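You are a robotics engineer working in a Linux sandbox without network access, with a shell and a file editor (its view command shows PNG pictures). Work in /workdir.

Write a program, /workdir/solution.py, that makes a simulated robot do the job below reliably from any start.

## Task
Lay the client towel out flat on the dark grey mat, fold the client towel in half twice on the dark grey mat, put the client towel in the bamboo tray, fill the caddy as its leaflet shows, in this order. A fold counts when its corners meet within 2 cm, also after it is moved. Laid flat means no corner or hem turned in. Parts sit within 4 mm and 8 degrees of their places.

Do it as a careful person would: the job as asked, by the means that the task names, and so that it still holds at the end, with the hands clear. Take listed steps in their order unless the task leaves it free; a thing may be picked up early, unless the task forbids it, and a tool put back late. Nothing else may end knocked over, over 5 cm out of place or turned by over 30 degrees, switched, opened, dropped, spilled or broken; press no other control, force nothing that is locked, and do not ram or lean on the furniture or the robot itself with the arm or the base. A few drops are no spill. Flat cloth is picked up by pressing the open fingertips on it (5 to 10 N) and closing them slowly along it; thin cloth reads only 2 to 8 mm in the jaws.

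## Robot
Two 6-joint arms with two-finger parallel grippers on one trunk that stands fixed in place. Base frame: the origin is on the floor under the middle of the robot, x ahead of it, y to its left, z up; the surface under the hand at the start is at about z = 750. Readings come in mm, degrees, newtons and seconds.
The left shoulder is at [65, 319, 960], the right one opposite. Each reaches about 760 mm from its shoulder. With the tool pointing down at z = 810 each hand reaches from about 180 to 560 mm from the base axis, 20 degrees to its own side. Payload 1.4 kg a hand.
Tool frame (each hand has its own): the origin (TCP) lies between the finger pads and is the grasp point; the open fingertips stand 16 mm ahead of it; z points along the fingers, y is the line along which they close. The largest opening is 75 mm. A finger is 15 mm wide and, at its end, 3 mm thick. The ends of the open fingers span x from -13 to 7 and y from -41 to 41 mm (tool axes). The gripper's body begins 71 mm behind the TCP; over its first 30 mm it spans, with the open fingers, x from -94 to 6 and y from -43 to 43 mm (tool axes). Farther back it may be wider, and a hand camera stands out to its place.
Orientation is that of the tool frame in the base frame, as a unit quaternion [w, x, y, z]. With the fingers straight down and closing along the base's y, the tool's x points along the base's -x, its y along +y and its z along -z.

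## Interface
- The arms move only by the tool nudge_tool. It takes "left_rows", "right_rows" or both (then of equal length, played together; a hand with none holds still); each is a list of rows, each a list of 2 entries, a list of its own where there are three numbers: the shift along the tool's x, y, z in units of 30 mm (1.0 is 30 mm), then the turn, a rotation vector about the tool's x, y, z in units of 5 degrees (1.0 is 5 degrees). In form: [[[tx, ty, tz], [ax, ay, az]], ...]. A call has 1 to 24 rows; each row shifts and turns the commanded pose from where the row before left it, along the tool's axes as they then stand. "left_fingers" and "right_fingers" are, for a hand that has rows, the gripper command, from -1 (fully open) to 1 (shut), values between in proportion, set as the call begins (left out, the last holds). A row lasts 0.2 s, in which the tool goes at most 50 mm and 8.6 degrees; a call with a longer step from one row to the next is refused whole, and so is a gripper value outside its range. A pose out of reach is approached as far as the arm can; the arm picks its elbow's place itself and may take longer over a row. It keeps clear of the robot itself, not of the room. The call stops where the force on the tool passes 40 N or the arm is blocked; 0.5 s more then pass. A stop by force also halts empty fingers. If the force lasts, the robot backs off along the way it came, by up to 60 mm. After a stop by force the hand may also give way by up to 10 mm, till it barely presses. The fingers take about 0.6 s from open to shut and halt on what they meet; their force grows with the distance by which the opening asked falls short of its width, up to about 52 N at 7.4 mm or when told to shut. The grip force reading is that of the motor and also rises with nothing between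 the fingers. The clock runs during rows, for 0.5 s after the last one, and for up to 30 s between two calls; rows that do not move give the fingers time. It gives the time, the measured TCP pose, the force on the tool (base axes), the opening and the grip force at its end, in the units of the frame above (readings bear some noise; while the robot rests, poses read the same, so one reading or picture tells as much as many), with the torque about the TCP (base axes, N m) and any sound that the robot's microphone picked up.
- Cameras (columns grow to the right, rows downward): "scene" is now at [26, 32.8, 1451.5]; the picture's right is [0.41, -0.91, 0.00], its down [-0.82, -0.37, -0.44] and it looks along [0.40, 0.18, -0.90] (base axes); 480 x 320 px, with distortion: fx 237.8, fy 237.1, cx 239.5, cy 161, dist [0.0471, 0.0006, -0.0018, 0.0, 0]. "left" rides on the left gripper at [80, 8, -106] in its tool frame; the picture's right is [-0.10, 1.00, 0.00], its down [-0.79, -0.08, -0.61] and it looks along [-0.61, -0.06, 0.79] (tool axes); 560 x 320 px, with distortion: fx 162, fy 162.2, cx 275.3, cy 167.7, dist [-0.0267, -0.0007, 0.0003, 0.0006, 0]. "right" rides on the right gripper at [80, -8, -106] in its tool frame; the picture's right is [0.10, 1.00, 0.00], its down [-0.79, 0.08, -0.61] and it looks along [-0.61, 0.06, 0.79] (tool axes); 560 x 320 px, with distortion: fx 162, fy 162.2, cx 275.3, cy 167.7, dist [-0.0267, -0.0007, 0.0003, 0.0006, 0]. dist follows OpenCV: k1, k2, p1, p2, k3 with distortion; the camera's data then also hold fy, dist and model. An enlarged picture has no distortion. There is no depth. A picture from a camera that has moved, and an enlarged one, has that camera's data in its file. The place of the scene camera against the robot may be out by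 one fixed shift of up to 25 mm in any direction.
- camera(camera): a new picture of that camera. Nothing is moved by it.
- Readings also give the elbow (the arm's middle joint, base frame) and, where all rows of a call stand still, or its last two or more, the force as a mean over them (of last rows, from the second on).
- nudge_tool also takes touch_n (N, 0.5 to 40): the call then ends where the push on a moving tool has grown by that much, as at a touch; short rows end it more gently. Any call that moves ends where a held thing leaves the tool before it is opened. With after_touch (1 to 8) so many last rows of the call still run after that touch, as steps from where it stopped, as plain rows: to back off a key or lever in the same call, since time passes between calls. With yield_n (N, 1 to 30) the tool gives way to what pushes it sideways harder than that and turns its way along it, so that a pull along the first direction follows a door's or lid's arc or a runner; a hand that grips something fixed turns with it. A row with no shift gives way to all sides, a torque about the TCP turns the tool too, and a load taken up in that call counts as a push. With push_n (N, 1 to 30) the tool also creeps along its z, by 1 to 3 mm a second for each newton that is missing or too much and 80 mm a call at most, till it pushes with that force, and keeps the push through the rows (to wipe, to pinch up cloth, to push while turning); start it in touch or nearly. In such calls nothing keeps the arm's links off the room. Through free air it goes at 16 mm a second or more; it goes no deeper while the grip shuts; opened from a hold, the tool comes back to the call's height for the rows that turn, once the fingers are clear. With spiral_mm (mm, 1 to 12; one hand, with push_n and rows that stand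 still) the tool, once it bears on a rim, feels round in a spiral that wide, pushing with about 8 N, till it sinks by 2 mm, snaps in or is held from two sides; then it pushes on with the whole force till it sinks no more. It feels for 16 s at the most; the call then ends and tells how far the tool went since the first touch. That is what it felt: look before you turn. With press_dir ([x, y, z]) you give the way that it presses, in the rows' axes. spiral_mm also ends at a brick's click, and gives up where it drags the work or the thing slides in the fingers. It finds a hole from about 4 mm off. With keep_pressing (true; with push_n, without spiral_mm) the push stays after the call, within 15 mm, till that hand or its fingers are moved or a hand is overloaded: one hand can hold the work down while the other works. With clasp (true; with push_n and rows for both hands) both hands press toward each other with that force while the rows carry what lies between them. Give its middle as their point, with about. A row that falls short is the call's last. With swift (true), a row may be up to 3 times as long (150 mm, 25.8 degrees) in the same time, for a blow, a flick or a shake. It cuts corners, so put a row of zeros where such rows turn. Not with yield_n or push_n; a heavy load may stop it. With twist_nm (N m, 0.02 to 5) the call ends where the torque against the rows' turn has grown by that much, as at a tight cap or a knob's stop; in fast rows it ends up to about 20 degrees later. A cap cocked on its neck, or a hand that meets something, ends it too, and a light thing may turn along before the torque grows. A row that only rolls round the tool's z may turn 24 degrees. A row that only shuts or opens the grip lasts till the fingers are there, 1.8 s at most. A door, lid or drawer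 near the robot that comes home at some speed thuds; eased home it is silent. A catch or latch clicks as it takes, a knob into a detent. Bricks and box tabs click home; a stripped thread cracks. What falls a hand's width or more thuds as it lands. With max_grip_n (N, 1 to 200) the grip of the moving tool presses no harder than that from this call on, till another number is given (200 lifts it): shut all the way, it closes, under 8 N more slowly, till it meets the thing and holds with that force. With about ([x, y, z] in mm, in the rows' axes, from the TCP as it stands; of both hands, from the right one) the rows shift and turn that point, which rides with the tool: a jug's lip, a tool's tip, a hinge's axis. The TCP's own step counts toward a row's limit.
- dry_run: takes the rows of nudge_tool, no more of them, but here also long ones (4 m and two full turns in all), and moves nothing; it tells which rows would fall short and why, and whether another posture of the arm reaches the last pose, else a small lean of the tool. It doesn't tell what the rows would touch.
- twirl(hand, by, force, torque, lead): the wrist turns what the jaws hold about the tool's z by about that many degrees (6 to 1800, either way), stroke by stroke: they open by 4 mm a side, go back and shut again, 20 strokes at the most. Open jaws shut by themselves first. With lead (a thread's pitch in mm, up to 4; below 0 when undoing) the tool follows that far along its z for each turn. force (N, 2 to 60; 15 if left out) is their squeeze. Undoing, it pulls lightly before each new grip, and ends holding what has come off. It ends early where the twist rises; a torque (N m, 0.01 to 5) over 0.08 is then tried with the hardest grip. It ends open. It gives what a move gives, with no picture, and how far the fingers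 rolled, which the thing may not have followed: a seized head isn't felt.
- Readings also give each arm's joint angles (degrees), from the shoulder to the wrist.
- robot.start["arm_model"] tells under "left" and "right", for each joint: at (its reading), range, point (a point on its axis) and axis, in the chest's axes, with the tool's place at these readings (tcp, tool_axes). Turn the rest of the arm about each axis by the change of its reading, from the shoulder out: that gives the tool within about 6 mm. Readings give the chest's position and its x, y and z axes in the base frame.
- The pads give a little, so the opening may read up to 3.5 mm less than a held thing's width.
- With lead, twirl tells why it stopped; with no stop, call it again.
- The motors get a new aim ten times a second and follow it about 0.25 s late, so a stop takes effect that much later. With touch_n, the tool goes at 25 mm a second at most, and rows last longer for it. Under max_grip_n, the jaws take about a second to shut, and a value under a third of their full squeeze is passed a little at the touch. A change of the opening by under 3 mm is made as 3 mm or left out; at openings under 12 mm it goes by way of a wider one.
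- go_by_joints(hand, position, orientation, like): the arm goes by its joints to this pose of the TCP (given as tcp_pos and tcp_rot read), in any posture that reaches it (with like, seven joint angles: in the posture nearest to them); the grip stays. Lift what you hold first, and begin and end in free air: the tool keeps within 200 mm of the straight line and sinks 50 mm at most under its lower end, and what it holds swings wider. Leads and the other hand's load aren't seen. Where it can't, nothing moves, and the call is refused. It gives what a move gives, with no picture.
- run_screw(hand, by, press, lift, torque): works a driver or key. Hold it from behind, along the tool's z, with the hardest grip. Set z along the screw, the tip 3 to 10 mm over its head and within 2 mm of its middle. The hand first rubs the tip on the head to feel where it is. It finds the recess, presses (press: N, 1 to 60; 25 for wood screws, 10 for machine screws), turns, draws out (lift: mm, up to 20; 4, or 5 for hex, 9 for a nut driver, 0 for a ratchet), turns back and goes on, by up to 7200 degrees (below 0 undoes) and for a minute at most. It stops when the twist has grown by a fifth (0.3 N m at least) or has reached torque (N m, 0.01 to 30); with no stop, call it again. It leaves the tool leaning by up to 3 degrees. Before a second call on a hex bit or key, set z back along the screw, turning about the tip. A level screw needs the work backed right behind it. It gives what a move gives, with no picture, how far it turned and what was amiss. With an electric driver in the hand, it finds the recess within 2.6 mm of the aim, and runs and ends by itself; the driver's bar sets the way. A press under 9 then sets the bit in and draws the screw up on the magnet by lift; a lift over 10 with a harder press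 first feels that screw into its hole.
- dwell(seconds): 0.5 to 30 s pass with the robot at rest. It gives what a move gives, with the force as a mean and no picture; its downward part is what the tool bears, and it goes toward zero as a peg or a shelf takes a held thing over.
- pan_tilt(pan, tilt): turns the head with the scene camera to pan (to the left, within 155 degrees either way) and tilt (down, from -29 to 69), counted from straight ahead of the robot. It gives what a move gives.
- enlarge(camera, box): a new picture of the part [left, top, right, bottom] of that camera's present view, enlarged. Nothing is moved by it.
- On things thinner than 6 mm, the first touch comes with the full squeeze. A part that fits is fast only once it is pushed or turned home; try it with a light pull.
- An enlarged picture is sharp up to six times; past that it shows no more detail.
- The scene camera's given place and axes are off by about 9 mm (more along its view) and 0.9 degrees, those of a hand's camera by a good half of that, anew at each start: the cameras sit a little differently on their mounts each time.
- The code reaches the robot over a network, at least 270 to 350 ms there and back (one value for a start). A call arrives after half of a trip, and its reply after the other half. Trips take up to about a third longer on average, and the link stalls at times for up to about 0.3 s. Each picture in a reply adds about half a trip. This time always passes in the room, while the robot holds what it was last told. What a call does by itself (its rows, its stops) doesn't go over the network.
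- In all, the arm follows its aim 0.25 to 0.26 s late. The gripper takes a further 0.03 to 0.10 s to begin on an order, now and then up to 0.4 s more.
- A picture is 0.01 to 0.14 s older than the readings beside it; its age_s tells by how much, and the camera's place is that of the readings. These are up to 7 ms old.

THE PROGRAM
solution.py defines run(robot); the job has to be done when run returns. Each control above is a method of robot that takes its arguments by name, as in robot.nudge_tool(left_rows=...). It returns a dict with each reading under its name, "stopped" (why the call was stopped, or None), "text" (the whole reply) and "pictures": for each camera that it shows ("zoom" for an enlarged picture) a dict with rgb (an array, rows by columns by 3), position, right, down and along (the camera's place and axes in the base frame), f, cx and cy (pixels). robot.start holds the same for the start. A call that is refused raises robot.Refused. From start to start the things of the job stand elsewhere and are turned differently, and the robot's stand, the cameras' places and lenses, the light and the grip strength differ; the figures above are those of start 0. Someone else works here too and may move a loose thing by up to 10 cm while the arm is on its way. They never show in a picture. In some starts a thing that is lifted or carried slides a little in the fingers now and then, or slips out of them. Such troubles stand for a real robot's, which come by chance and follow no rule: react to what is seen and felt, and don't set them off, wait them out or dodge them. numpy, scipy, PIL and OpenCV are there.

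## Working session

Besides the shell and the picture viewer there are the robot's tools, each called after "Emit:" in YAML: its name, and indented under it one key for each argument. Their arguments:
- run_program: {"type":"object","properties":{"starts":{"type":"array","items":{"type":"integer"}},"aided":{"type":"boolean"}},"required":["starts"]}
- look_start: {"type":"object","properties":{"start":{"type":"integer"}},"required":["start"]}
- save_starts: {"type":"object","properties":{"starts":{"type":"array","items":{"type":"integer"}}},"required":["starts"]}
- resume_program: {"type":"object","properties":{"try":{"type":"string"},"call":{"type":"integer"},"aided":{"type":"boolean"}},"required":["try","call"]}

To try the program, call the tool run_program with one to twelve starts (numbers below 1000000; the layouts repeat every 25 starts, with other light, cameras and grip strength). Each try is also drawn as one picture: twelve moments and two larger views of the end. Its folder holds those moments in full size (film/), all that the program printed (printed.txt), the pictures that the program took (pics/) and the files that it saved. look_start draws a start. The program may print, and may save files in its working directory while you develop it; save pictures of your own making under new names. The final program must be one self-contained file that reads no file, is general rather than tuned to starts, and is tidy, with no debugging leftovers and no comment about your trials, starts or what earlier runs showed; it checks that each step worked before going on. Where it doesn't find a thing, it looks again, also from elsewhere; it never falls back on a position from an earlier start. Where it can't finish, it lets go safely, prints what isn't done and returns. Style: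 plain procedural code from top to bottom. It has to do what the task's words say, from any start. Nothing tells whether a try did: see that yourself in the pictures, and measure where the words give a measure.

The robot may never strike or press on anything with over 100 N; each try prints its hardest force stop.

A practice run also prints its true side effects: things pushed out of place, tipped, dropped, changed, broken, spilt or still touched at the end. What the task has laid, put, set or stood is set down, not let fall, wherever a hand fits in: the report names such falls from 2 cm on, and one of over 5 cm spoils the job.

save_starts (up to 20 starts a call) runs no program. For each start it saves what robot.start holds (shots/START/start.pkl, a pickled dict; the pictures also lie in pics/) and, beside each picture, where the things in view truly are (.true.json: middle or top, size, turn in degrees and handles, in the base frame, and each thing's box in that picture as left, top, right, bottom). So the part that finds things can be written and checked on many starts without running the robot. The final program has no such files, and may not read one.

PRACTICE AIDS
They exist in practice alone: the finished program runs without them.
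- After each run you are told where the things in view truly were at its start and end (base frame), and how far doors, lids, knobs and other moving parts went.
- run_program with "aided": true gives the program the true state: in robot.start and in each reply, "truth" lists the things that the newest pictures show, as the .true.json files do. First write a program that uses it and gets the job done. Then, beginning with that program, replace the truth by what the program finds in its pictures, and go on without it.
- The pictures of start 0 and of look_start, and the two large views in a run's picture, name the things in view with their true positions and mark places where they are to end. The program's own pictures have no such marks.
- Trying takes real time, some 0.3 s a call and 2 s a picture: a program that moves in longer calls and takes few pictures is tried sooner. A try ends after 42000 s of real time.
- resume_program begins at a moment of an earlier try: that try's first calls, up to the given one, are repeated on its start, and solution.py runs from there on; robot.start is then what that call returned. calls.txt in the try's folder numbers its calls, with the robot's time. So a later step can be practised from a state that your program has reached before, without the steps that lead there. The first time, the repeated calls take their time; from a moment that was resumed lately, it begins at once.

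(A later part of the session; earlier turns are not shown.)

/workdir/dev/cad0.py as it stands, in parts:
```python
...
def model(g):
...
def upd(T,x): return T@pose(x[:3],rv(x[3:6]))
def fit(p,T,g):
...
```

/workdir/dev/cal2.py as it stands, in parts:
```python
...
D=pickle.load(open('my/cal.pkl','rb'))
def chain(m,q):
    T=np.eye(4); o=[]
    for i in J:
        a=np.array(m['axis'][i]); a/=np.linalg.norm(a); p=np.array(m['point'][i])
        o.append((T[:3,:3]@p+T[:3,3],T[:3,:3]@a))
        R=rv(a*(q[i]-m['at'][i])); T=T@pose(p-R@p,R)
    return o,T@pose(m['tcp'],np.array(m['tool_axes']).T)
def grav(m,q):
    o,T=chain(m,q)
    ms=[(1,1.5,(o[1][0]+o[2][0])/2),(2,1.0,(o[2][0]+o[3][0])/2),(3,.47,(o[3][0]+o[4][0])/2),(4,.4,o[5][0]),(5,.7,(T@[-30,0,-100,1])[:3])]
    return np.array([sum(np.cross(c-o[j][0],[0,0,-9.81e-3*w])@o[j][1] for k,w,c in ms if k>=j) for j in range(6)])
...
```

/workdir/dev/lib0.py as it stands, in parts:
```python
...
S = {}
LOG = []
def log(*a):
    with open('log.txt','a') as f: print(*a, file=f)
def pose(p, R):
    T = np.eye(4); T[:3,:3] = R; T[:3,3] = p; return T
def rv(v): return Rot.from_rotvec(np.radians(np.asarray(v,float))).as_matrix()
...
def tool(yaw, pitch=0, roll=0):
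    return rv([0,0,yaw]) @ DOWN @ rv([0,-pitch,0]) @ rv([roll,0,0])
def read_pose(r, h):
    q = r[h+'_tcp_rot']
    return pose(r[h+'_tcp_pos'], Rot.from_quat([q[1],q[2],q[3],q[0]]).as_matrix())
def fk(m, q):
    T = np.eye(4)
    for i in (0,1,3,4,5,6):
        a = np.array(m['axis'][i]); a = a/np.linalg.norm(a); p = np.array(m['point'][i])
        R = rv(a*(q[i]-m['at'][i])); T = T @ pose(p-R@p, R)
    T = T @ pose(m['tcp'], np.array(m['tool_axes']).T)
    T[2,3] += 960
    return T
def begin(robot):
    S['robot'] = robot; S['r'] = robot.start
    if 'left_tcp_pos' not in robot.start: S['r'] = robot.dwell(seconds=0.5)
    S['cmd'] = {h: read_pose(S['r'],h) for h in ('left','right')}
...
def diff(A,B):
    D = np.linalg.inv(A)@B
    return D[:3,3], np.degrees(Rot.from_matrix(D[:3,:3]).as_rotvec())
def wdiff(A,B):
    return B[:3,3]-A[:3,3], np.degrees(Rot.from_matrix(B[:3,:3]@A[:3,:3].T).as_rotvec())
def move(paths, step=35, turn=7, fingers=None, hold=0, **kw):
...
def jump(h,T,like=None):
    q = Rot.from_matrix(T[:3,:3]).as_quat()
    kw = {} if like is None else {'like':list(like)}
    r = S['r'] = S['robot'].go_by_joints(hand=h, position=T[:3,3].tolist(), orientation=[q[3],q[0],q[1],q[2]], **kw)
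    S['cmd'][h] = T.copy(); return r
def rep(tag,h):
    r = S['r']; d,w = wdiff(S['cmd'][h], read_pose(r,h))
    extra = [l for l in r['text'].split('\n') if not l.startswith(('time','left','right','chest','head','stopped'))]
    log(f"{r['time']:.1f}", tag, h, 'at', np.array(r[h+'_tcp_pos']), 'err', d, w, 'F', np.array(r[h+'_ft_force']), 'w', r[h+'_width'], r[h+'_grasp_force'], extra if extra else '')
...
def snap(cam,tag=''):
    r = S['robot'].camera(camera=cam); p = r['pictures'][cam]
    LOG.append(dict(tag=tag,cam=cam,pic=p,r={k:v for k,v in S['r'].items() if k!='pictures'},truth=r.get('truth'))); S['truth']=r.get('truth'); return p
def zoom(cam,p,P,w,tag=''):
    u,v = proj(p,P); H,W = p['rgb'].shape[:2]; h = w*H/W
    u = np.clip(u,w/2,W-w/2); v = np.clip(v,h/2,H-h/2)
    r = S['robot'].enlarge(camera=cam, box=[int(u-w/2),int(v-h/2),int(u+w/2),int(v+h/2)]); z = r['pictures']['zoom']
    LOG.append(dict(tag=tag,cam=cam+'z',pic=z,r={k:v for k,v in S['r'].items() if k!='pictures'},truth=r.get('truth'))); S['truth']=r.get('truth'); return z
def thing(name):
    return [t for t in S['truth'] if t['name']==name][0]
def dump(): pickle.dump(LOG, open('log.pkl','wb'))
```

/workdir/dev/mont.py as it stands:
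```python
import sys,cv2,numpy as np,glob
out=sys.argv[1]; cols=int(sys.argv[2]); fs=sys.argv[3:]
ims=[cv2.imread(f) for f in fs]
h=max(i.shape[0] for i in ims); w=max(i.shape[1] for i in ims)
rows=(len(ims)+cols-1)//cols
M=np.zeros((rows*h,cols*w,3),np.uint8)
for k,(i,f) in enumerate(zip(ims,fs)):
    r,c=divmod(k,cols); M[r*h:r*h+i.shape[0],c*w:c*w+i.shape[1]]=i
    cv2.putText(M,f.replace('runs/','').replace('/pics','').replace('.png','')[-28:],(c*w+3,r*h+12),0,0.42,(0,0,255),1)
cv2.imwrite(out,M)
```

```bash
cd /workdir; cat > dev/cal3.py <<'E'
exec(open('dev/cal2.py').read().split('for st in (22,72)')[0])
for st in (22,72):
  m,Z=D[st]
  X=np.linalg.inv(read_pose(Z[0][0],'left'))@Z[0][1]
  Q=np.array([z[0]['left_joint angles'] for z in Z]); G=np.array([grav(m,q) for q in Q]); dQ=np.diff(np.vstack([m['at'],Q]),axis=0)[:,J]
  for name,on in [('len',[6]),('len+base',[5,6]),('len+base+grav',[3,5,6]),('len+base+grav+bl',[3,4,5,6]),('len+grav+bl',[3,4,6]),('len+lat+grav+bl',[3,4,6,7]),('all',[2,3,4,5,6,7])]:
    on=[0,1]+on
    def full(y):
        x=np.zeros((8,6)); x[on]=y.reshape(-1,6); return x
    def pred(x,i):
        q=Q[i]; q2=q.copy(); q2[J]+=x[0]+x[2]*(q[J]-np.array(m['at'])[J])/100+x[3]*G[i]-x[4]*np.clip(dQ[i]/.5,-1,1)
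        o,T=chain(m,q2); u=lambda v:v/np.linalg.norm(v)
        T[:3,3]+=x[6,0]*u(o[2][0]-o[1][0])+x[6,1]*u(o[3][0]-o[2][0])+x[7,0]*o[1][1]
        B=pose([60,300,0],np.eye(3))
        return pose([0,0,960],np.eye(3))@B@pose(x[5,:3],rv(x[5,3:]*[1,1,0]))@np.linalg.inv(B)@upd(T@X,x[1])
    def res(y):
        x=full(y)
        return np.concatenate([np.concatenate(wdiff(pred(x,i)@np.linalg.inv(X),Z[i][2]@np.linalg.inv(X)))*[1,1,1,3,3,3] for i in range(len(Z))]+[y*.03])
    s=least_squares(res,np.zeros(6*len(on)))
    r=s.fun[:6*len(Z)].reshape(-1,6)
    print(st,name,np.sqrt((r**2).mean(0)))
    if len(on)>5: print(full(s.x)[on])
E
python3 dev/cal3.py
```

```text
22 len [3.16 2.06 1.46 0.45 0.85 0.73]
22 len+base [2.44 1.16 0.85 0.41 0.72 0.55]
22 len+base+grav [2.1  1.26 0.69 0.48 0.67 0.58]
22 len+base+grav+bl [2.02 1.31 0.62 0.43 0.55 0.56]
[[-0.02 -2.7   3.7   3.98  0.88  0.53]
 [ 0.21  5.35 11.73 -0.03  0.29  0.34]
 [-0.    0.18 -0.82  1.81 -1.81 -0.94]
 [-0.    0.05 -0.08 -0.06  0.16  0.02]
 [23.19  2.29 -6.94 -1.15  0.21 -0.  ]
 [-6.74 -4.26  0.    0.    0.    0.  ]]
22 len+grav+bl [2.29 1.98 1.09 1.12 0.51 0.81]
22 len+lat+grav+bl [2.17 1.86 1.02 0.68 0.85 0.71]
[[ 0.1  -0.11 -5.66  4.42  0.19  0.85]
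 [ 0.02 -1.09 21.41  0.08  0.17  0.36]
 [-0.    0.11  0.67  1.61 -1.63 -0.39]
 [ 0.04 -0.16 -0.4  -0.25  0.19 -0.01]
 [ 0.91  5.54  0.    0.    0.    0.  ]
 [-9.08  0.    0.    0.    0.    0.  ]]
22 all [1.48 1.53 0.39 0.42 0.48 0.54]
[[ -0.38   2.65  -4.67   3.41   0.9    0.45]
 [  0.15   6.19  10.74   0.25   0.15   0.41]
 [  0.13   8.13   4.44   5.4    2.83  -0.13]
 [  0.    -0.27   0.67   2.6    1.78  -3.95]
 [ -0.    -0.04  -0.21  -0.03   0.15   0.02]
 [ 23.67   8.68   8.59  -1.03  -0.    -0.  ]
 [-15.52  -9.48   0.     0.     0.     0.  ]
 [ -6.7    0.     0.     0.     0.     0.  ]]
72 len [3.06 1.95 1.43 0.43 0.74 0.71]
72 len+base [2.48 1.11 0.8  0.39 0.56 0.47]
72 len+base+grav [2.13 1.2  0.66 0.47 0.64 0.51]
72 len+base+grav+bl [2.06 1.27 0.62 0.41 0.53 0.45]
[[ 0.05 -2.4   4.04  4.11  0.95 -0.07]
 [ 0.12  8.14 -5.63  0.24 -0.03 -0.02]
 [-0.    0.14 -0.92  1.65 -1.8   0.21]
 [ 0.03  0.03 -0.11 -0.08  0.12  0.03]
 [21.47  1.61 -7.58 -1.29  0.36 -0.  ]
 [-5.84 -3.49  0.    0.    0.    0.  ]]
72 len+grav+bl [2.32 1.86 1.12 1.04 0.58 0.76]
72 len+lat+grav+bl [2.21 1.67 1.05 0.6  0.89 0.67]
[[ 0.07  0.25 -5.07  4.37  0.24  0.2 ]
 [ 0.07  2.1   3.44  0.35 -0.2   0.02]
 [ 0.    0.08  0.56  1.48 -1.3   0.74]
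 [ 0.08 -0.18 -0.44 -0.27  0.16 -0.  ]
 [ 0.77  5.49  0.    0.    0.    0.  ]
 [-9.32  0.    0.    0.    0.    0.  ]]
72 all [1.51 1.49 0.41 0.37 0.44 0.44]
[[ -0.36   1.75  -4.05   3.96   0.97  -0.23]
 [  0.12   9.02  -6.47   0.49  -0.18   0.07]
 [  0.3    8.18   4.74   5.66   2.02  -0.05]
 [  0.    -0.29   0.58   2.51   1.19  -2.39]
 [  0.03  -0.07  -0.26  -0.06   0.09   0.04]
 [ 22.5    8.88   8.18  -1.06   0.01   0.  ]
 [-15.19  -9.48  -0.     0.     0.     0.  ]
 [ -7.26   0.     0.     0.     0.     0.  ]]
```

```bash
cd /workdir; cat > dev/e3.py <<'E'
def camT(p): 
    R=np.stack([p['right'],p['down'],p['along']],1); U,_,V=np.linalg.svd(R); return pose(p['position'],U@V)
def run(robot):
    begin(robot); t0=time.time()
    LOG.append(dict(tag='start',cam='none',r={k:v for k,v in robot.start.items() if k!='pictures'}))
    S['truth']=robot.start['truth']; C=np.array(thing('manicure caddy')['centre'])+[0,0,12]
    h='left'; m=robot.start['arm_model'][h]; p0=robot.start['pictures'][h]
    X=np.linalg.inv(read_pose(robot.start,h))@camT(p0)
    jump('right',pose([250,-250,1000],tool(0)))
    q0=np.array([-38,30,0,72,68,90,0.])
    for j,(lo,hi) in {0:(-20,30),1:(-28,12),3:(-30,18),4:(-15,19),5:(-25,25),6:(-90,90)}.items():
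        v=np.linspace(lo,hi,9)
        for d in list(v)+list(v[-3::-2]):
            q=q0.copy(); q[j]+=d
            move({h:fk(m,q)},hold=2); rep('p',h)
            T=read_pose(S['r'],h)@X; p=dict(p0,position=T[:3,3],right=T[:3,0],down=T[:3,1],along=T[:3,2])
            dd=(C-p['position'])@p['along']
            zoom('left',p,C,min(400,p['f']*400/dd),tag=j)
    dump()
    log(time.time()-t0)
E
cat dev/lib0.py dev/e3.py > solution.py
cat > dev/cal4.py <<'E'
import sys; sys.path.insert(0,'/workdir/dev')
from cad0 import *
np.set_printoptions(precision=1)
g=np.array([46,50,24,24]+[15.3]*7,float)
out={}
for st,c in ((22,[455,600,782]),(14,[455,650,782])):
    TC=pose(c,rv([0,0,-90]))
    L=pickle.load(open(f'runs/007_start{st}/log.pkl','rb')); m=L[0]['r']['arm_model']['left']
    Z=[e for e in L if e['cam']=='leftz']
    X=np.linalg.inv(read_pose(Z[0]['r'],'left'))@camT(Z[0]['pic'])
    E=np.eye(4); o=[]
    for e in Z:
        for E0 in (E,np.eye(4)):
            try: f=fit(e['pic'],np.linalg.inv(TC)@E0@camT(e['pic']),g)
            except Exception as ex: continue
            if f[1].sum()>150 and f[4]<.15: break
        else: continue
        Tc=TC@f[0]; E=Tc@np.linalg.inv(camT(e['pic']))
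        o.append((e['r'],camT(e['pic']),Tc,e['tag']))
        if st==22 and e['tag']<4: print(e['tag'],e['r']['left_joint angles'][e['tag']],*wdiff(read_pose(e['r'],'left'),Tc@np.linalg.inv(X)))
    out[st]=(m,o); print(len(o))
pickle.dump(out,open('my/cal4.pkl','wb'))
E
```

```text
(no output)
```

Emit:
run_program:
  starts: [22,14]
  aided: true

```text
start 22: the program ran to its end; ended at 181 s after 157 calls; force stops 0; side effects: none; picture: runs/007_start22/film.png
truly, at the start (base frame, mm): client towel middle [332.0, 229.0, 778.0], its own corners [[248.0, 168.0, 753.0], [351.0, 255.0, 753.0], [456.0, 310.0, 753.0], [235.0, 191.0, 777.0]], 18% lying open; dark grey mat top [380.0, 250.0, 750.0], turned -90.0 degrees; bamboo tray top [396.0, -75.0, 754.0], turned -96.0 degrees; manicure caddy middle [455.0, 600.0, 770.0], turned -90.0 degrees; base coat bottle middle [228.0, 625.0, 797.0], turned 95.0 degrees; cherry polish bottle middle [345.0, 534.0, 797.0], turned -90.0 degrees; top coat bottle middle [275.0, 648.0, 797.0], turned -91.0 degrees; nail prep bottle middle [354.0, 627.0, 797.0], turned -71.0 degrees; small oil bottle middle [297.0, 516.0, 797.0], turned -45.0 degrees; hand cream tube middle [196.0, 677.0, 800.0], turned -159.0 degrees; nail dusting brush middle [206.0, 462.0, 765.0], turned 0.0 degrees; bamboo tray middle [396.0, -75.0, 760.0], turned -96.0 degrees; caddy board middle [355.0, 600.0, 754.0], turned -90.0 degrees
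truly, at the end (base frame, mm): client towel middle [332.0, 229.0, 778.0], its own corners [[248.0, 168.0, 753.0], [351.0, 255.0, 753.0], [456.0, 310.0, 753.0], [235.0, 191.0, 777.0]], 18% lying open; dark grey mat top [380.0, 250.0, 750.0], turned -90.0 degrees; bamboo tray top [396.0, -75.0, 754.0], turned -96.0 degrees; manicure caddy middle [455.0, 600.0, 770.0], turned -90.0 degrees; base coat bottle middle [228.0, 625.0, 797.0], turned 95.0 degrees; cherry polish bottle middle [345.0, 534.0, 797.0], turned -90.0 degrees; top coat bottle middle [275.0, 648.0, 797.0], turned -91.0 degrees; nail prep bottle middle [354.0, 627.0, 797.0], turned -71.0 degrees; small oil bottle middle [297.0, 516.0, 797.0], turned -45.0 degrees; hand cream tube middle [196.0, 677.0, 800.0], turned -159.0 degrees; nail dusting brush middle [206.0, 462.0, 765.0], turned 0.0 degrees; caddy board middle [355.0, 600.0, 754.0], turned -90.0 degrees; bamboo tray middle [396.0, -75.0, 760.0], turned -96.0 degrees; caddy leaflet middle [719.0, 630.0, 883.0], turned -79.0 degrees

start 14: the program ran to its end; ended at 189 s after 157 calls; force stops 0; side effects: none; picture: runs/007_start14/film.png
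truly, at the start (base frame, mm): client towel middle [292.0, 234.0, 778.0], its own corners [[223.0, 158.0, 753.0], [306.0, 264.0, 753.0], [402.0, 325.0, 753.0], [206.0, 173.0, 775.0]], 18% lying open; dark grey mat top [380.0, 300.0, 750.0], turned -90.0 degrees; bamboo tray top [384.0, -39.0, 754.0], turned -118.0 degrees; manicure caddy middle [455.0, 650.0, 770.0], turned -90.0 degrees; base coat bottle middle [224.0, 488.0, 764.0], turned 0.0 degrees; cherry polish bottle middle [287.0, 572.0, 797.0], turned 179.0 degrees; top coat bottle middle [225.0, 688.0, 797.0], turned 82.0 degrees; nail prep bottle middle [347.0, 562.0, 797.0], turned -108.0 degrees; small oil bottle middle [363.0, 645.0, 797.0], turned 28.0 degrees; hand cream tube middle [220.0, 637.0, 800.0], turned -129.0 degrees; nail dusting brush middle [290.0, 625.0, 796.0], turned -48.0 degrees; bamboo tray middle [384.0, -39.0, 760.0], turned -118.0 degrees; caddy board middle [355.0, 650.0, 754.0], turned -90.0 degrees
truly, at the end (base frame, mm): client towel middle [292.0, 234.0, 778.0], its own corners [[223.0, 158.0, 753.0], [306.0, 264.0, 753.0], [402.0, 325.0, 753.0], [206.0, 173.0, 775.0]], 18% lying open; dark grey mat top [380.0, 300.0, 750.0], turned -90.0 degrees; bamboo tray top [384.0, -39.0, 754.0], turned -118.0 degrees; manicure caddy middle [455.0, 650.0, 770.0], turned -90.0 degrees; base coat bottle middle [224.0, 488.0, 764.0], turned 0.0 degrees; cherry polish bottle middle [287.0, 572.0, 797.0], turned 179.0 degrees; top coat bottle middle [225.0, 688.0, 797.0], turned 82.0 degrees; nail prep bottle middle [347.0, 562.0, 797.0], turned -108.0 degrees; small oil bottle middle [363.0, 645.0, 797.0], turned 28.0 degrees; hand cream tube middle [220.0, 637.0, 800.0], turned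 -129.0 degrees; nail dusting brush middle [290.0, 625.0, 796.0], turned -48.0 degrees; caddy board middle [355.0, 650.0, 754.0], turned -90.0 degrees; caddy leaflet middle [652.0, 598.0, 883.0], turned -89.0 degrees; bamboo tray middle [384.0, -39.0, 760.0], turned -118.0 degrees
```

```bash
cd /workdir; tail -2 runs/007_start22/log.txt; python3 dev/cal4.py
```

```text
180.4 p left at [384.2 608.5 958.9] err [-0.1 -0.7 -0.9] [-0.4  0.2  0.4] F [1.2 1.  1.5] w 75.0 0.2 
146.1964659690857
0 -58.0 [ 14.5  -4.  -14.1] [-3.5  2.5  0.7]
0 -51.8 [ 15.2  -4.3 -13.7] [-3.1  2.8  0.4]
0 -45.7 [ 14.7  -4.4 -13.1] [-2.6  3.   0.4]
0 -39.4 [ 14.4  -4.3 -13.3] [-2.1  3.2  0.4]
0 -33.0 [ 13.7  -4.1 -12.9] [-1.7  3.4  0.3]
0 -26.7 [ 12.6  -3.5 -12.3] [-1.3  3.5  0.4]
0 -20.7 [ 12.2  -2.8 -11.7] [-0.8  3.6  0.5]
0 -14.4 [ 11.2  -2.6 -11.1] [-0.3  3.5  0.5]
0 -7.8 [ 11.4  -2.6 -10.3] [0.  3.6 0.3]
0 -20.4 [ 12.   -2.8 -11.6] [-0.7  3.5  0.5]
0 -32.9 [ 13.1  -3.2 -12.9] [-1.7  3.4  0.6]
0 -45.6 [ 13.9  -3.7 -13.3] [-2.6  3.1  0.6]
0 -58.1 [ 14.5  -3.7 -14. ] [-3.5  2.6  0.5]
1 2.2 [ 15.2   1.2 -13.6] [-2.6  3.1  0.9]
1 7.0 [ 14.3   0.4 -12.8] [-2.5  3.   0.9]
1 11.9 [ 14.6  -1.1 -13. ] [-2.4  3.1  0.7]
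1 16.8 [ 14.   -1.  -12.9] [-2.2  3.2  0.9]
1 22.0 [ 14.2  -2.6 -13. ] [-2.1  3.1  0.5]
1 26.9 [ 13.8  -3.4 -13. ] [-2.1  3.2  0.5]
1 31.7 [ 13.4  -3.7 -12.9] [-2.1  3.3  0.6]
1 37.0 [ 13.6  -4.2 -12.6] [-1.9  3.2  0.4]
1 41.9 [ 13.5  -4.1 -12.4] [-1.7  3.   0.4]
1 32.7 [ 13.4  -3.8 -13.4] [-2.2  3.3  0.5]
1 22.3 [ 14.1  -3.2 -13.8] [-2.2  3.3  0.6]
1 12.6 [ 15.2  -1.3 -13.7] [-2.4  3.3  0.7]
1 2.5 [ 15.    0.9 -13.6] [-2.5  3.1  0.9]
3 47.6 [ 15.8  -2.2 -13.7] [-2.2  2.9  0.7]
3 54.2 [ 15.4  -2.  -14.5] [-2.3  3.3  0.7]
3 59.6 [ 14.8  -2.2 -13.8] [-2.2  3.3  0.7]
3 66.3 [ 13.6  -2.3 -14.1] [-2.2  3.3  0.7]
3 71.7 [ 13.2  -3.2 -13.5] [-2.   3.3  0.5]
3 77.8 [ 12.2  -3.4 -13.2] [-2.   3.4  0.5]
3 84.1 [ 12.3  -3.9 -13.1] [-1.9  3.2  0.3]
3 89.6 [ 12.6  -3.8 -12.7] [-1.5  3.1  0.2]
3 77.8 [ 13.2  -3.8 -12.9] [-1.9  3.2  0.4]
3 65.3 [ 14.2  -3.1 -13.4] [-2.1  3.2  0.6]
3 53.2 [ 15.9  -3.  -13.4] [-2.4  3.1  0.6]
76
67
```

```bash
cd /workdir; cat > dev/cal5.py <<'E'
exec(open('dev/cal2.py').read().split('for st in (22,72)')[0])
D4=pickle.load(open('my/cal4.pkl','rb'))
np.set_printoptions(precision=1)
for st in (22,14):
  m,Z=D4[st]
  X=np.linalg.inv(read_pose(Z[0][0],'left'))@Z[0][1]
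  for z in Z[::2]:
    if z[3]>=4 or (st==14 and z[3]<2): print(st,z[3],z[0]['left_joint angles'][z[3]],np.array(z[0]['left_tcp_pos']).astype(int),*wdiff(read_pose(z[0],'left'),z[2]@np.linalg.inv(X)))
E
python3 dev/cal5.py
```

```text
22 4 57.4 [415 577 958] [ 14.3  -2.8 -13.2] [-2.3  3.3  0.7]
22 4 65.6 [387 555 953] [ 13.   -2.6 -13.1] [-2.2  3.2  0.7]
22 4 74.0 [358 533 953] [ 12.7  -3.3 -13.1] [-2.   3.2  0.5]
22 4 82.6 [329 511 960] [ 12.7  -2.8 -12.6] [-1.6  3.1  0.4]
22 4 79.3 [340 519 957] [ 12.5  -3.  -12.7] [-1.8  3.1  0.3]
22 4 62.3 [397 563 953] [ 13.9  -3.  -13.1] [-2.2  3.3  0.5]
22 5 65.8 [419 493 967] [ 15.8  -5.8 -11.8] [-1.9  3.5  0.4]
22 5 77.1 [400 518 956] [ 14.7  -4.5 -12.4] [-2.   3.4  0.5]
22 5 89.6 [378 547 951] [ 13.6  -4.1 -13.4] [-2.2  3.2  0.5]
22 5 101.9 [356 576 957] [ 13.3  -2.5 -13.2] [-2.1  3.   0.5]
22 5 114.4 [333 601 968] [ 12.4   0.1 -12.4] [-2.1  2.9  0.5]
22 5 90.5 [375 547 952] [ 12.6  -2.9 -13.4] [-2.   3.4  0.6]
22 5 65.7 [416 491 967] [ 15.8  -5.8 -12.4] [-2.1  3.6  0.4]
22 6 -68.3 [373 595 955] [ 13.3 -17.6 -16.6] [-2.   2.9  0.2]
22 6 -23.3 [368 561 951] [ 15.7  -9.1 -13.9] [-2.1  3.3  0.4]
22 6 21.4 [389 535 951] [ 11.1  -1.1 -13.9] [-2.4  3.3  0.3]
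22 6 66.5 [423 531 956] [  2.5   2.1 -15. ] [-2.6  3.2  0.4]
22 6 45.3 [407 530 954] [  6.5   2.4 -14.3] [-2.4  3.3  0.6]
22 6 -44.7 [368 578 952] [ 14.2 -12.4 -15. ] [-1.9  3.1  0.5]
14 0 -58.1 [272 639 952] [  2.7  -2.4 -10. ] [-1.1 -0.4  0.7]
14 0 -45.7 [339 586 950] [  3.2  -4.2 -10. ] [-1.2 -0.2  0.1]
14 0 -33.3 [395 519 950] [ 1.5 -4.3 -8.3] [-0.7 -0.   0.1]
14 0 -20.7 [436 441 950] [ 0.6 -5.2 -7. ] [-0.4  0.1  0. ]
14 0 -8.2 [455 355 948] [-0.9 -5.4 -5.9] [-0.2  0.   0. ]
14 0 -33.1 [397 520 953] [ 1.6 -3.6 -7.9] [-0.6 -0.1  0.3]
14 0 -58.2 [271 642 953] [  3.7  -3.1 -10.3] [-1.2 -0.2  0.1]
14 1 12.0 [ 365  537 1074] [ 2.1 -0.6 -7.3] [-0.9 -0.1  0.4]
14 1 21.7 [ 373  545 1008] [ 2.  -2.3 -7.7] [-0.8 -0.3  0.3]
14 1 31.8 [376 547 940] [ 1.8 -3.7 -8.4] [-0.8 -0.2  0.3]
14 1 42.1 [369 542 872] [ 2.4 -4.3 -8.7] [-0.6 -0.3  0.3]
14 1 22.3 [ 376  546 1004] [ 2.1 -2.6 -8.7] [-0.8 -0.2  0.3]
14 4 56.9 [415 578 958] [ 1.8 -3.9 -8.5] [-1.2  0.1  0.2]
14 4 65.4 [386 553 951] [ 1.7 -3.  -8.9] [-1.  -0.1  0.2]
14 4 74.0 [356 531 953] [ 1.8 -4.2 -8.8] [-0.9 -0.1  0.2]
14 4 82.4 [331 510 961] [ 2.1 -3.3 -9. ] [-0.5 -0.5  0.3]
14 4 78.8 [341 518 955] [ 1.7 -3.4 -9. ] [-0.7 -0.3  0.3]
14 4 62.2 [396 563 953] [ 2.3 -3.2 -8.8] [-0.9 -0.1  0.3]
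14 5 65.5 [418 494 967] [ 2.3 -5.2 -6.1] [-0.6  0.1 -0. ]
14 5 77.1 [399 520 959] [ 2.3 -4.5 -7.3] [-0.6 -0.2  0.1]
14 5 89.4 [377 547 953] [ 2.4 -4.4 -9. ] [-0.9 -0.2  0.2]
14 5 102.0 [354 575 955] [ 1.  -2.4 -9.8] [-0.8 -0.3  0.4]
14 5 114.1 [332 601 966] [  0.7  -1.6 -10.3] [-0.8 -0.4  0.5]
14 5 90.6 [377 551 953] [ 1.9 -3.2 -8.6] [-0.7 -0.1  0.3]
14 5 65.8 [417 493 967] [ 2.7 -5.4 -6.3] [-0.6  0.  -0.1]
14 6 -23.5 [368 563 952] [ 0.6 -5.3 -9.1] [-0.8  0.2 -0. ]
14 6 21.7 [388 535 951] [ 4.5 -3.6 -8.7] [-0.8 -0.5  0. ]
14 6 45.1 [405 530 954] [ 4.7 -0.  -7.9] [-0.8 -0.7  0.4]
14 6 -44.7 [367 578 952] [-2.2 -4.2 -9.5] [-0.6  0.4  0.2]
```

```bash
cd /workdir; cat > dev/cal6.py <<'E'
exec(open('dev/cal2.py').read().split('for st in (22,72)')[0])
D4=pickle.load(open('my/cal4.pkl','rb'))
for st in (22,14):
  m,Z=D4[st]
  if st==22: Z=Z+D[22][1]
  X=np.linalg.inv(read_pose(Z[0][0],'left'))@Z[0][1]
  Q=np.array([z[0]['left_joint angles'] for z in Z]); G=np.array([grav(m,q) for q in Q]); dQ=np.diff(np.vstack([m['at'],Q]),axis=0)[:,J]
  rows={k:[] for k in ['off','cam','gain','grav','bl','geo','sin2','lat']}; y=[]
  for i,z in enumerate(Z):
    o,T=chain(m,Q[i]); p=T[:3,3]
    Jc=np.array([np.r_[np.cross(a,p-c)*np.pi/180,a*3] for c,a in o]).T
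    d,w=wdiff(read_pose(z[0],'left'),z[2]@np.linalg.inv(X)); y.append(np.r_[d,3*w])
    R=T[:3,:3]; q=np.radians(Q[i][J])
    rows['off'].append(Jc); rows['cam'].append(np.block([[R,0*R],[0*R,3*R]]))
    rows['gain'].append(np.c_[Jc*np.sin(q),Jc*np.cos(q)]); rows['sin2'].append(np.c_[Jc*np.sin(2*q),Jc*np.cos(2*q)])
    rows['grav'].append(Jc*G[i]); rows['bl'].append(Jc*np.clip(dQ[i]/.5,-1,1))
    g=[];Rj=np.eye(3)
    for k,j in enumerate(J):
        c=o[k][0]
        g+= [np.r_[a,0,0,0] for a in Rj.T]+[np.r_[np.cross(a,p-c)*np.pi/180,a*3] for a in Rj.T]
        Rj=Rj@rv(np.array(m['axis'][j])*(Q[i][j]-m['at'][j]))
    rows['geo'].append(np.array(g).T)
    rows['lat'].append(np.array([np.r_[e*v/100,0,0,0] for e in np.eye(3) for v in p-[380,550,0]]).T)
  y=np.concatenate(y)
  for on in [[],['grav'],['gain'],['gain','sin2'],['geo'],['lat'],['geo','grav'],['geo','grav','bl'],['geo','grav','bl','gain'],['geo','grav','bl','gain','lat'],['lat','grav','bl']]:
    on=['off','cam']+on
    A=np.hstack([np.vstack(rows[k]) for k in on]); x=np.linalg.solve(A.T@A+1e-3*np.eye(A.shape[1]),A.T@y)
    r=(y-A@x).reshape(-1,6); print(st,on[2:],np.sqrt((r**2).mean(0)))
  print(x)
  if st==22: print(r[-17:])
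E
python3 dev/cal6.py
```

```text
22 [] [1.52 2.03 1.79 0.59 0.69 0.51]
22 ['grav'] [1.29 2.03 0.97 0.89 0.62 0.5 ]
22 ['gain'] [1.44 1.32 0.88 0.72 0.56 0.79]
22 ['gain', 'sin2'] [1.39 1.32 0.83 0.7  0.57 0.78]
22 ['geo'] [1.07 0.69 0.6  0.42 0.46 0.41]
22 ['lat'] [1.15 1.14 1.25 0.61 0.73 0.52]
22 ['geo', 'grav'] [1.07 0.69 0.57 0.37 0.4  0.4 ]
22 ['geo', 'grav', 'bl'] [1.06 0.68 0.53 0.35 0.38 0.4 ]
22 ['geo', 'grav', 'bl', 'gain'] [0.87 0.76 0.42 0.34 0.31 0.38]
22 ['geo', 'grav', 'bl', 'gain', 'lat'] [0.83 0.74 0.41 0.32 0.26 0.4 ]
22 ['lat', 'grav', 'bl'] [1.05 0.9  0.81 0.95 0.49 0.5 ]
[  1.4    3.53  -4.97   3.92   0.3    1.24 -11.53  -0.9   10.55  -0.47   0.09  -0.54  -0.8   -0.31  -0.57   4.04  -1.73   0.6    1.89   0.15  -0.75   0.    -0.07   0.34   0.5   -1.11  -0.63  -0.03
  -0.04   0.05  -0.01  -0.1   -0.03]
[[ 1.71 -0.32  0.92 -1.22 -0.59 -0.83]
 [ 2.57 -0.28 -0.13 -1.5   0.45 -0.69]
 [ 2.28 -1.03  0.67 -1.07 -0.08 -0.82]
 [ 1.23  1.07 -0.33 -1.53  0.37  0.06]
 [-0.62  1.38  1.36 -0.92  0.62  0.16]
 [ 0.07 -1.59 -0.78  0.6  -0.09 -0.02]
 [-1.04  2.72 -0.4  -0.69  0.43  0.08]
 [ 1.16 -1.99 -0.91  1.03  0.19 -0.32]
 [-0.21 -0.6  -0.31  0.02  0.16  0.05]
 [-0.28 -0.3   0.34 -1.3   0.73  0.25]
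 [ 0.21 -0.8  -0.27 -0.46  0.13 -0.68]
 [-7.18  4.17 -2.77 -0.1   2.72  1.44]
 [ 0.26 -2.5  -1.66  1.57  0.1   0.87]
 [-0.38 -0.03 -4.86  3.06 -0.63  1.98]
 [-1.63  1.45  0.52 -0.23  0.22  0.44]
 [ 1.29  0.19  0.21 -0.13  0.66  0.23]
 [-0.45  0.58 -0.22  0.19 -0.2   0.54]]
14 [] [0.8  0.7  0.76 0.59 0.38 0.47]
14 ['grav'] [0.57 0.77 0.71 0.53 0.33 0.47]
14 ['gain'] [0.71 0.64 0.7  0.54 0.3  0.46]
14 ['gain', 'sin2'] [0.71 0.64 0.7  0.54 0.3  0.44]
14 ['geo'] [0.38 0.59 0.35 0.35 0.35 0.37]
14 ['lat'] [0.42 0.6  0.38 0.59 0.38 0.47]
14 ['geo', 'grav'] [0.39 0.57 0.32 0.26 0.26 0.36]
14 ['geo', 'grav', 'bl'] [0.39 0.57 0.28 0.26 0.24 0.36]
14 ['geo', 'grav', 'bl', 'gain'] [0.38 0.54 0.27 0.25 0.21 0.34]
14 ['geo', 'grav', 'bl', 'gain', 'lat'] [0.37 0.54 0.24 0.23 0.21 0.34]
14 ['lat', 'grav', 'bl'] [0.42 0.57 0.34 0.53 0.32 0.47]
[-0.06 -1.12  0.07 -1.02  0.05  1.51  1.27 -3.54  6.2   0.72  0.6   1.2  -0.27  0.16 -0.97 -0.39 -0.02  1.25  1.14 -0.66  0.24  0.    0.08  0.19  0.36  0.64  1.36  0.   -0.05 -0.   -0.02 -0.01 -0.02]
```

```bash
cd /workdir; cat > dev/cal7.py <<'E'
import sys; sys.path.insert(0,'/workdir/dev')
from cad0 import *
np.set_printoptions(precision=4)
g=np.array([46,50,24,24]+[15.3]*7,float)
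TC=pose([455,600,782],rv([0,0,-90]))
D=pickle.load(open('my/cal.pkl','rb'))
for st in (22,72):
    L=pickle.load(open(f'runs/006_start{st}/log.pkl','rb'))
    Z=[e for e in L if e['cam']=='leftz']
    F=[fit(e['pic'],np.linalg.inv(TC)@z[2],g) for e,z in zip(Z,D[st][1])]
    P,N=model(g)
    def res(x):
        o=[]
        for i,f in enumerate(F):
            p=Z[i]['pic'];T=upd(f[0],x[8+6*i:14+6*i]); PP=P.copy(); PP[:252]+=N[:252]*x[5]; PP[252:]+=N[252:]*x[6]
            d=(PP-T[:3,3])@T[:3,:3]; u=d[:,:2]/d[:,2:]
            u=u*(1+x[:2])*(1+x[4]*(u**2).sum(1))[:,None]+x[2:4]
            o.append(((u*p['f']+[p['cx'],p['cy']]-f[2])*f[3]).sum(1)[f[1]]+x[7])
        return np.concatenate(o)
    x0=np.zeros(8+6*len(F))
    s=least_squares(res,x0,loss='cauchy',f_scale=.2,max_nfev=20,x_scale='jac')
    print(st,s.x[:8],np.median(abs(res(x0))),np.median(abs(s.fun)))
    np.set_printoptions(precision=2); print(s.x[8:].reshape(-1,6)[[8,11,13]]); np.set_printoptions(precision=4)
    for e in Z[8:14]:
        print(*diff(read_pose(e['r'],'left'),camT(e['pic'])))
E
python3 dev/cal7.py
```

```text
22 [-0.0048 -0.0066 -0.0025 -0.0024 -0.0005 -0.2225 -0.2265  0.2343] 0.0787662596779113 0.06678017168457599
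[[-0.13  0.38  1.19  0.22 -0.11 -0.  ]
 [ 0.35  0.3   1.    0.17 -0.19 -0.09]
 [ 0.08  0.03  1.57  0.13 -0.16 -0.03]]
[  80.0456    7.0206 -106.5477] [-28.5477 -31.3381  91.7465]
[  79.7442    6.7044 -106.8006] [-28.4985 -31.3294  91.7311]
[  79.6461    7.4522 -106.6703] [-28.2886 -31.5461  91.9531]
[  79.4639    6.9438 -106.5191] [-28.5488 -31.3563  91.7897]
[  79.6768    6.9031 -106.5002] [-28.63   -31.3645  91.7459]
[  79.6738    7.1472 -106.6522] [-28.554  -31.3175  91.8768]
72 [-0.005  -0.0059 -0.0018 -0.0039  0.0004 -0.233  -0.2425  0.2287] 0.07968279761646777 0.0655634376538797
[[-0.27  0.4   1.42  0.32 -0.03  0.01]
 [-0.05  0.14  1.31  0.23 -0.08 -0.03]
 [ 0.17 -0.04  1.64  0.21 -0.13 -0.02]]
[  79.6486    6.9716 -106.7496] [-28.4914 -31.4037  91.6654]
[  79.8647    7.046  -106.5313] [-28.5211 -31.3481  91.7182]
[  79.8348    7.2651 -106.6105] [-28.4694 -31.5519  91.72  ]
[  79.8099    6.9722 -106.5497] [-28.4696 -31.3735  91.8314]
[  79.8842    7.004  -106.7282] [-28.5503 -31.3023  91.7877]
[  79.5638    6.886  -106.3767] [-28.4898 -31.4835  91.7015]
```

```bash
cd /workdir; cat >> dev/lib0.py <<'E'
SIDE={'left':1,'right':-1}
LIM=np.array([[-148,173],[-88,118],[2,175],[-88,88],[2,178],[-118,118]],float)
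def ik(h,T):
    s=SIDE[h]; R=T[:3,:3]; W=T[:3,3]-R@[44.3,0,166.3]-[60,300*s,960]
    phi=np.arctan2(W[1],W[0]); e=np.array([np.cos(phi),np.sin(phi),0]); n=np.array([-e[1],e[0],0])
    z=R[:,2]; q6=np.arccos(np.clip(-s*(z@n),-1,1)); u=z-n*(z@n); u/=np.linalg.norm(u)+1e-9
    a=np.arctan2(u@e,u[2])%(2*np.pi)
    x0=np.cross(n,u); q7=-s*np.arctan2(np.cross(x0,R[:,0])@z,x0@R[:,0])
    P=W-74.1*u; r=P@e-20; d=np.hypot(r,P[2])
    c=(d*d-264**2-252.3**2)/(2*264*252.3)
    b=np.arccos(np.clip(c,-1,1)); q2=np.arctan2(r,P[2])-np.arctan2(252.3*np.sin(b),264+252.3*np.cos(b)); q4=b+np.radians(13.76)
    q=np.degrees([-s*phi,q2,q4,a-q2-q4,q6,q7])
    return q, min((q-LIM[:,0]).min(),(LIM[:,1]-q).min(),516.3-d)
def ray(p,uv):
    uv=np.asarray(uv,float).reshape(-1,1,2)
    K=np.array([[p['f'],0,p['cx']],[0,p.get('fy',p['f']),p['cy']],[0,0,1]])
    n=cv2.undistortPoints(uv,K,np.asarray(p.get('dist',np.zeros(5)),float))[:,0]
    return n[:,:1]*p['right']+n[:,1:]*p['down']+p['along']
def onplane(p,uv,z):
    d=ray(p,uv); return p['position']+d*((z-p['position'][2])/d[:,2:])
E
python3 - <<'E'
import sys; sys.path.insert(0,'dev')
from lib0 import *
d=pickle.load(open('shots/0/start.pkl','rb'))
for h in SIDE: print(ik(h,read_pose(d,h)),d[h+'_joint angles'])
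p=d['pictures']['scene']
for z in (860,880,893,900): print(z,onplane(p,[(143,207),(200,186),(400,281),(60,243)],z)[:,:2].tolist().__repr__()[:0],onplane(p,[(143,207),(200,186),(400,281),(60,243)],z)[:,:2].ravel())
for h in SIDE:
  for pitch in (0,20,35):
    print(h,pitch,[(x,[ (min(l),max(l)) if l else None for l in [[y for y in range(-100,900,10) if ik(h,pose([x,y,765],tool(np.degrees(np.arctan2(y-300*SIDE[h],x-60)),pitch)))[1]>2]]][0]) for x in (200,250,300,400,500,550,600)])
E
cat > dev/e4.py <<'E'
def tw(tag):
    t=thing('client towel'); log(tag,'OWN',np.array(t['own_corners']).astype(int).tolist(),t['lies_open'])
def run(robot):
    begin(robot); t0=time.time()
    S['truth']=robot.start['truth']; t=thing('client towel'); C=np.array(t['own_corners'][2]); d=np.array(t['centre'])-C; d[2]=0; d/=np.linalg.norm(d)
    h='left'
    jump('right',pose([330,-60,950],tool(70,70)))
    robot.pan_tilt(pan=30,tilt=55)
    yaw=np.degrees(np.arctan2(-d[1],-d[0])); G=C+d*25
    move({h:[pose([300,400,980],tool(0)),pose([G[0],G[1],900],tool(yaw))]}); rep('over',h); snap('left')
    move({h:pose([G[0],G[1],800],tool(yaw))},fingers=-0.2); rep('over',h); snap('left')
    move({h:pose([G[0],G[1],750],tool(yaw))},step=4,touch_n=6); rep('touch',h); snap('left')
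    log(time.time()-t0)
    move({h:S['cmd'][h]},hold=8,fingers=1,push_n=6); rep('shut',h); snap('left'); tw('')
    move({h:pose([G[0],G[1],860],tool(yaw))},step=15); rep('lift',h); snap('left'); tw('')
    jump(h,pose([G[0],G[1],865],tool(yaw)))
    move({h:[pose([400,260,1000],tool(0,20)),pose([400,260,1220],tool(0,60))]},step=20,hold=4); rep('lift',h); snap('left'); tw('')
    snap('scene'); tw(''); snap('right')
    log(time.time()-t0)
    move({h:[pose([400,100,1220],tool(0,60))]},step=20,hold=4); rep('lift',h)
    move({h:[pose([400,100,1170],tool(0,50)),pose([400,280,960],tool(0,20)),pose([400,440,790],tool(0,0))]},step=20,hold=4); rep('lay',h)
    move({h:S['cmd'][h]},hold=3,fingers=-1)
    move({h:[pose([400,440,900],tool(0,0)),pose([250,600,980],tool(0,0))]})
    p=snap('scene'); tw(''); zoom('scene',p,[380,250,750],200)
    dump()
    log(time.time()-t0)
E
cat dev/lib0.py dev/e4.py > solution.py
```

```text
(array([-75.1,  -1. , 105.8,  75.4,  90.2, -74.5]), np.float64(12.551489788334806)) [-75.3, -1.0, 0.0, 105.8, 75.4, 90.1, -74.6]
(array([53.4, 36.7, 55.6, 87.3, 89.6, 52.9]), np.float64(0.7262831908276439)) [53.4, 36.7, 0.0, 55.7, 87.2, 89.6, 52.9]
860  [  74.4  321.1  182.5  218.3  171.1 -283.1  -72.6  443.5]
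880  [  72.7  311.4  177.2  212.   166.2 -272.4  -69.3  429.6]
893  [  71.7  305.1  173.7  208.   163.  -265.5  -67.1  420.6]
900  [  71.1  301.6  171.9  205.8  161.3 -261.7  -66.   415.7]
left 0 [(200, (-100, 760)), (250, (-100, 740)), (300, (-100, 720)), (400, (-50, 650)), (500, (90, 510)), (550, None), (600, None)]
left 20 [(200, (-100, 850)), (250, (-100, 840)), (300, (-100, 820)), (400, (-100, 760)), (500, (-60, 660)), (550, (10, 590)), (600, (110, 490))]
left 35 [(200, (-100, 890)), (250, (-100, 890)), (300, (-100, 880)), (400, (-100, 830)), (500, (-100, 750)), (550, (-100, 700)), (600, (-30, 630))]
right 0 [(200, (-100, 160)), (250, (-100, 140)), (300, (-100, 120)), (400, (-100, 50)), (500, (-100, -90)), (550, None), (600, None)]
right 20 [(200, (-100, 250)), (250, (-100, 240)), (300, (-100, 220)), (400, (-100, 160)), (500, (-100, 60)), (550, (-100, -10)), (600, None)]
right 35 [(200, (-100, 310)), (250, (-100, 300)), (300, (-100, 280)), (400, (-100, 230)), (500, (-100, 150)), (550, (-100, 100)), (600, (-100, 30))]
```

Emit:
run_program:
  starts: [14]
  aided: true

```text
start 14: the program ran to its end; ended at 47 s after 24 calls; force stops 0; side effects: none; picture: runs/008_start14/film.png
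truly, at the start (base frame, mm): client towel middle [292.0, 234.0, 778.0], its own corners [[223.0, 158.0, 753.0], [306.0, 264.0, 753.0], [402.0, 325.0, 753.0], [206.0, 173.0, 775.0]], 18% lying open; dark grey mat top [380.0, 300.0, 750.0], turned -90.0 degrees; bamboo tray top [384.0, -39.0, 754.0], turned -118.0 degrees; manicure caddy middle [455.0, 650.0, 770.0], turned -90.0 degrees; base coat bottle middle [224.0, 488.0, 764.0], turned 0.0 degrees; cherry polish bottle middle [287.0, 572.0, 797.0], turned 179.0 degrees; top coat bottle middle [225.0, 688.0, 797.0], turned 82.0 degrees; nail prep bottle middle [347.0, 562.0, 797.0], turned -108.0 degrees; small oil bottle middle [363.0, 645.0, 797.0], turned 28.0 degrees; hand cream tube middle [220.0, 637.0, 800.0], turned -129.0 degrees; nail dusting brush middle [290.0, 625.0, 796.0], turned -48.0 degrees; bamboo tray middle [384.0, -39.0, 760.0], turned -118.0 degrees; caddy board middle [355.0, 650.0, 754.0], turned -90.0 degrees
truly, at the end (base frame, mm): client towel middle [361.0, 248.0, 762.0], its own corners [[373.0, 84.0, 773.0], [432.0, 246.0, 753.0], [424.0, 478.0, 754.0], [405.0, 207.0, 753.0]], 47% lying open; dark grey mat top [380.0, 300.0, 750.0], turned -90.0 degrees; bamboo tray top [384.0, -39.0, 754.0], turned -118.0 degrees; manicure caddy middle [455.0, 650.0, 770.0], turned -90.0 degrees; base coat bottle middle [224.0, 488.0, 764.0], turned 0.0 degrees; cherry polish bottle middle [287.0, 572.0, 797.0], turned 179.0 degrees; nail prep bottle middle [347.0, 562.0, 797.0], turned -108.0 degrees; small oil bottle middle [363.0, 645.0, 797.0], turned 28.0 degrees; hand cream tube middle [220.0, 637.0, 800.0], turned -129.0 degrees; nail dusting brush middle [290.0, 625.0, 796.0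], turned -48.0 degrees; bamboo tray middle [384.0, -39.0, 760.0], turned -118.0 degrees; caddy board middle [355.0, 650.0, 754.0], turned -90.0 degrees; caddy leaflet middle [652.0, 598.0, 883.0], turned -89.0 degrees
```

```bash
cd /workdir; cat runs/008_start14/log.txt;  python3 dev/mont.py my/a.png 3 $(ls runs/008_start14/pics/0*.png | grep -v 000_ | sed -n '1p;3,8p;10p')
```

```text
6.6 over left at [379.8 308.9 902.3] err [-2.9 -0.2  2.3] [-0.6  0.3 -1.9] F [-4.5 -0.5 -0.5] w 75.0 0.0 
8.7 over left at [376.3 307.4 804.5] err [-6.4 -1.7  4.5] [-0.4  1.2 -0.4] F [-0.2  0.9  2.1] w 45.0 0.0 
STOP stopped in row 11 (left hand): the force on the tool changed by as much as was asked; the commanded pose now l
12.6 touch left at [379.9 308.3 770.7] err [0. 0. 0.] [0. 0. 0.] F [ 3.3 -0.4  3.3] w 45.0 0.1 
19.809598445892334
16.6 shut left at [377.8 309.7 769.4] err [-2.1  1.4 -1.3] [0.2 0.4 0.1] F [1.5 1.9 7.1] w 3.0 50.8 
 OWN [[223, 158, 753], [306, 263, 753], [404, 334, 753], [205, 174, 774]] 0.17
19.2 lift left at [386.1 309.8 853.3] err [ 3.4  0.7 -6.7] [ 0.1 -1.   0.2] F [-0.5 -0.1 -1.3] w 2.8 51.5 
 OWN [[223, 158, 753], [306, 264, 753], [412, 333, 835], [206, 173, 774]] 0.17
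26.5 lift left at [ 397.1  259.2 1214.9] err [-2.9 -0.8 -5.1] [-0.4  1.5  0.3] F [-0.5  1.7 -3.1] w 2.8 51.1 
 OWN [[331, 265, 757], [442, 296, 951], [428, 263, 1239], [457, 296, 903]] 0.12
 OWN [[333, 274, 756], [445, 288, 950], [428, 263, 1239], [462, 284, 902]] 0.12
74.1174430847168
31.6 lift left at [ 399.2   97.9 1220.7] err [-0.8 -2.1  0.7] [-0.1  0.3 -0.2] F [-2.1  3.4 -4.7] w 2.8 51.2 
40.1 lay left at [398.4 436.4 790.1] err [-1.6 -3.6  0.1] [-0.7 -0.2  1. ] F [-3.5 -1.9  1.2] w 2.8 50.9 
 OWN [[373, 84, 773], [432, 246, 753], [424, 478, 754], [405, 207, 753]] 0.47
129.2647933959961
```

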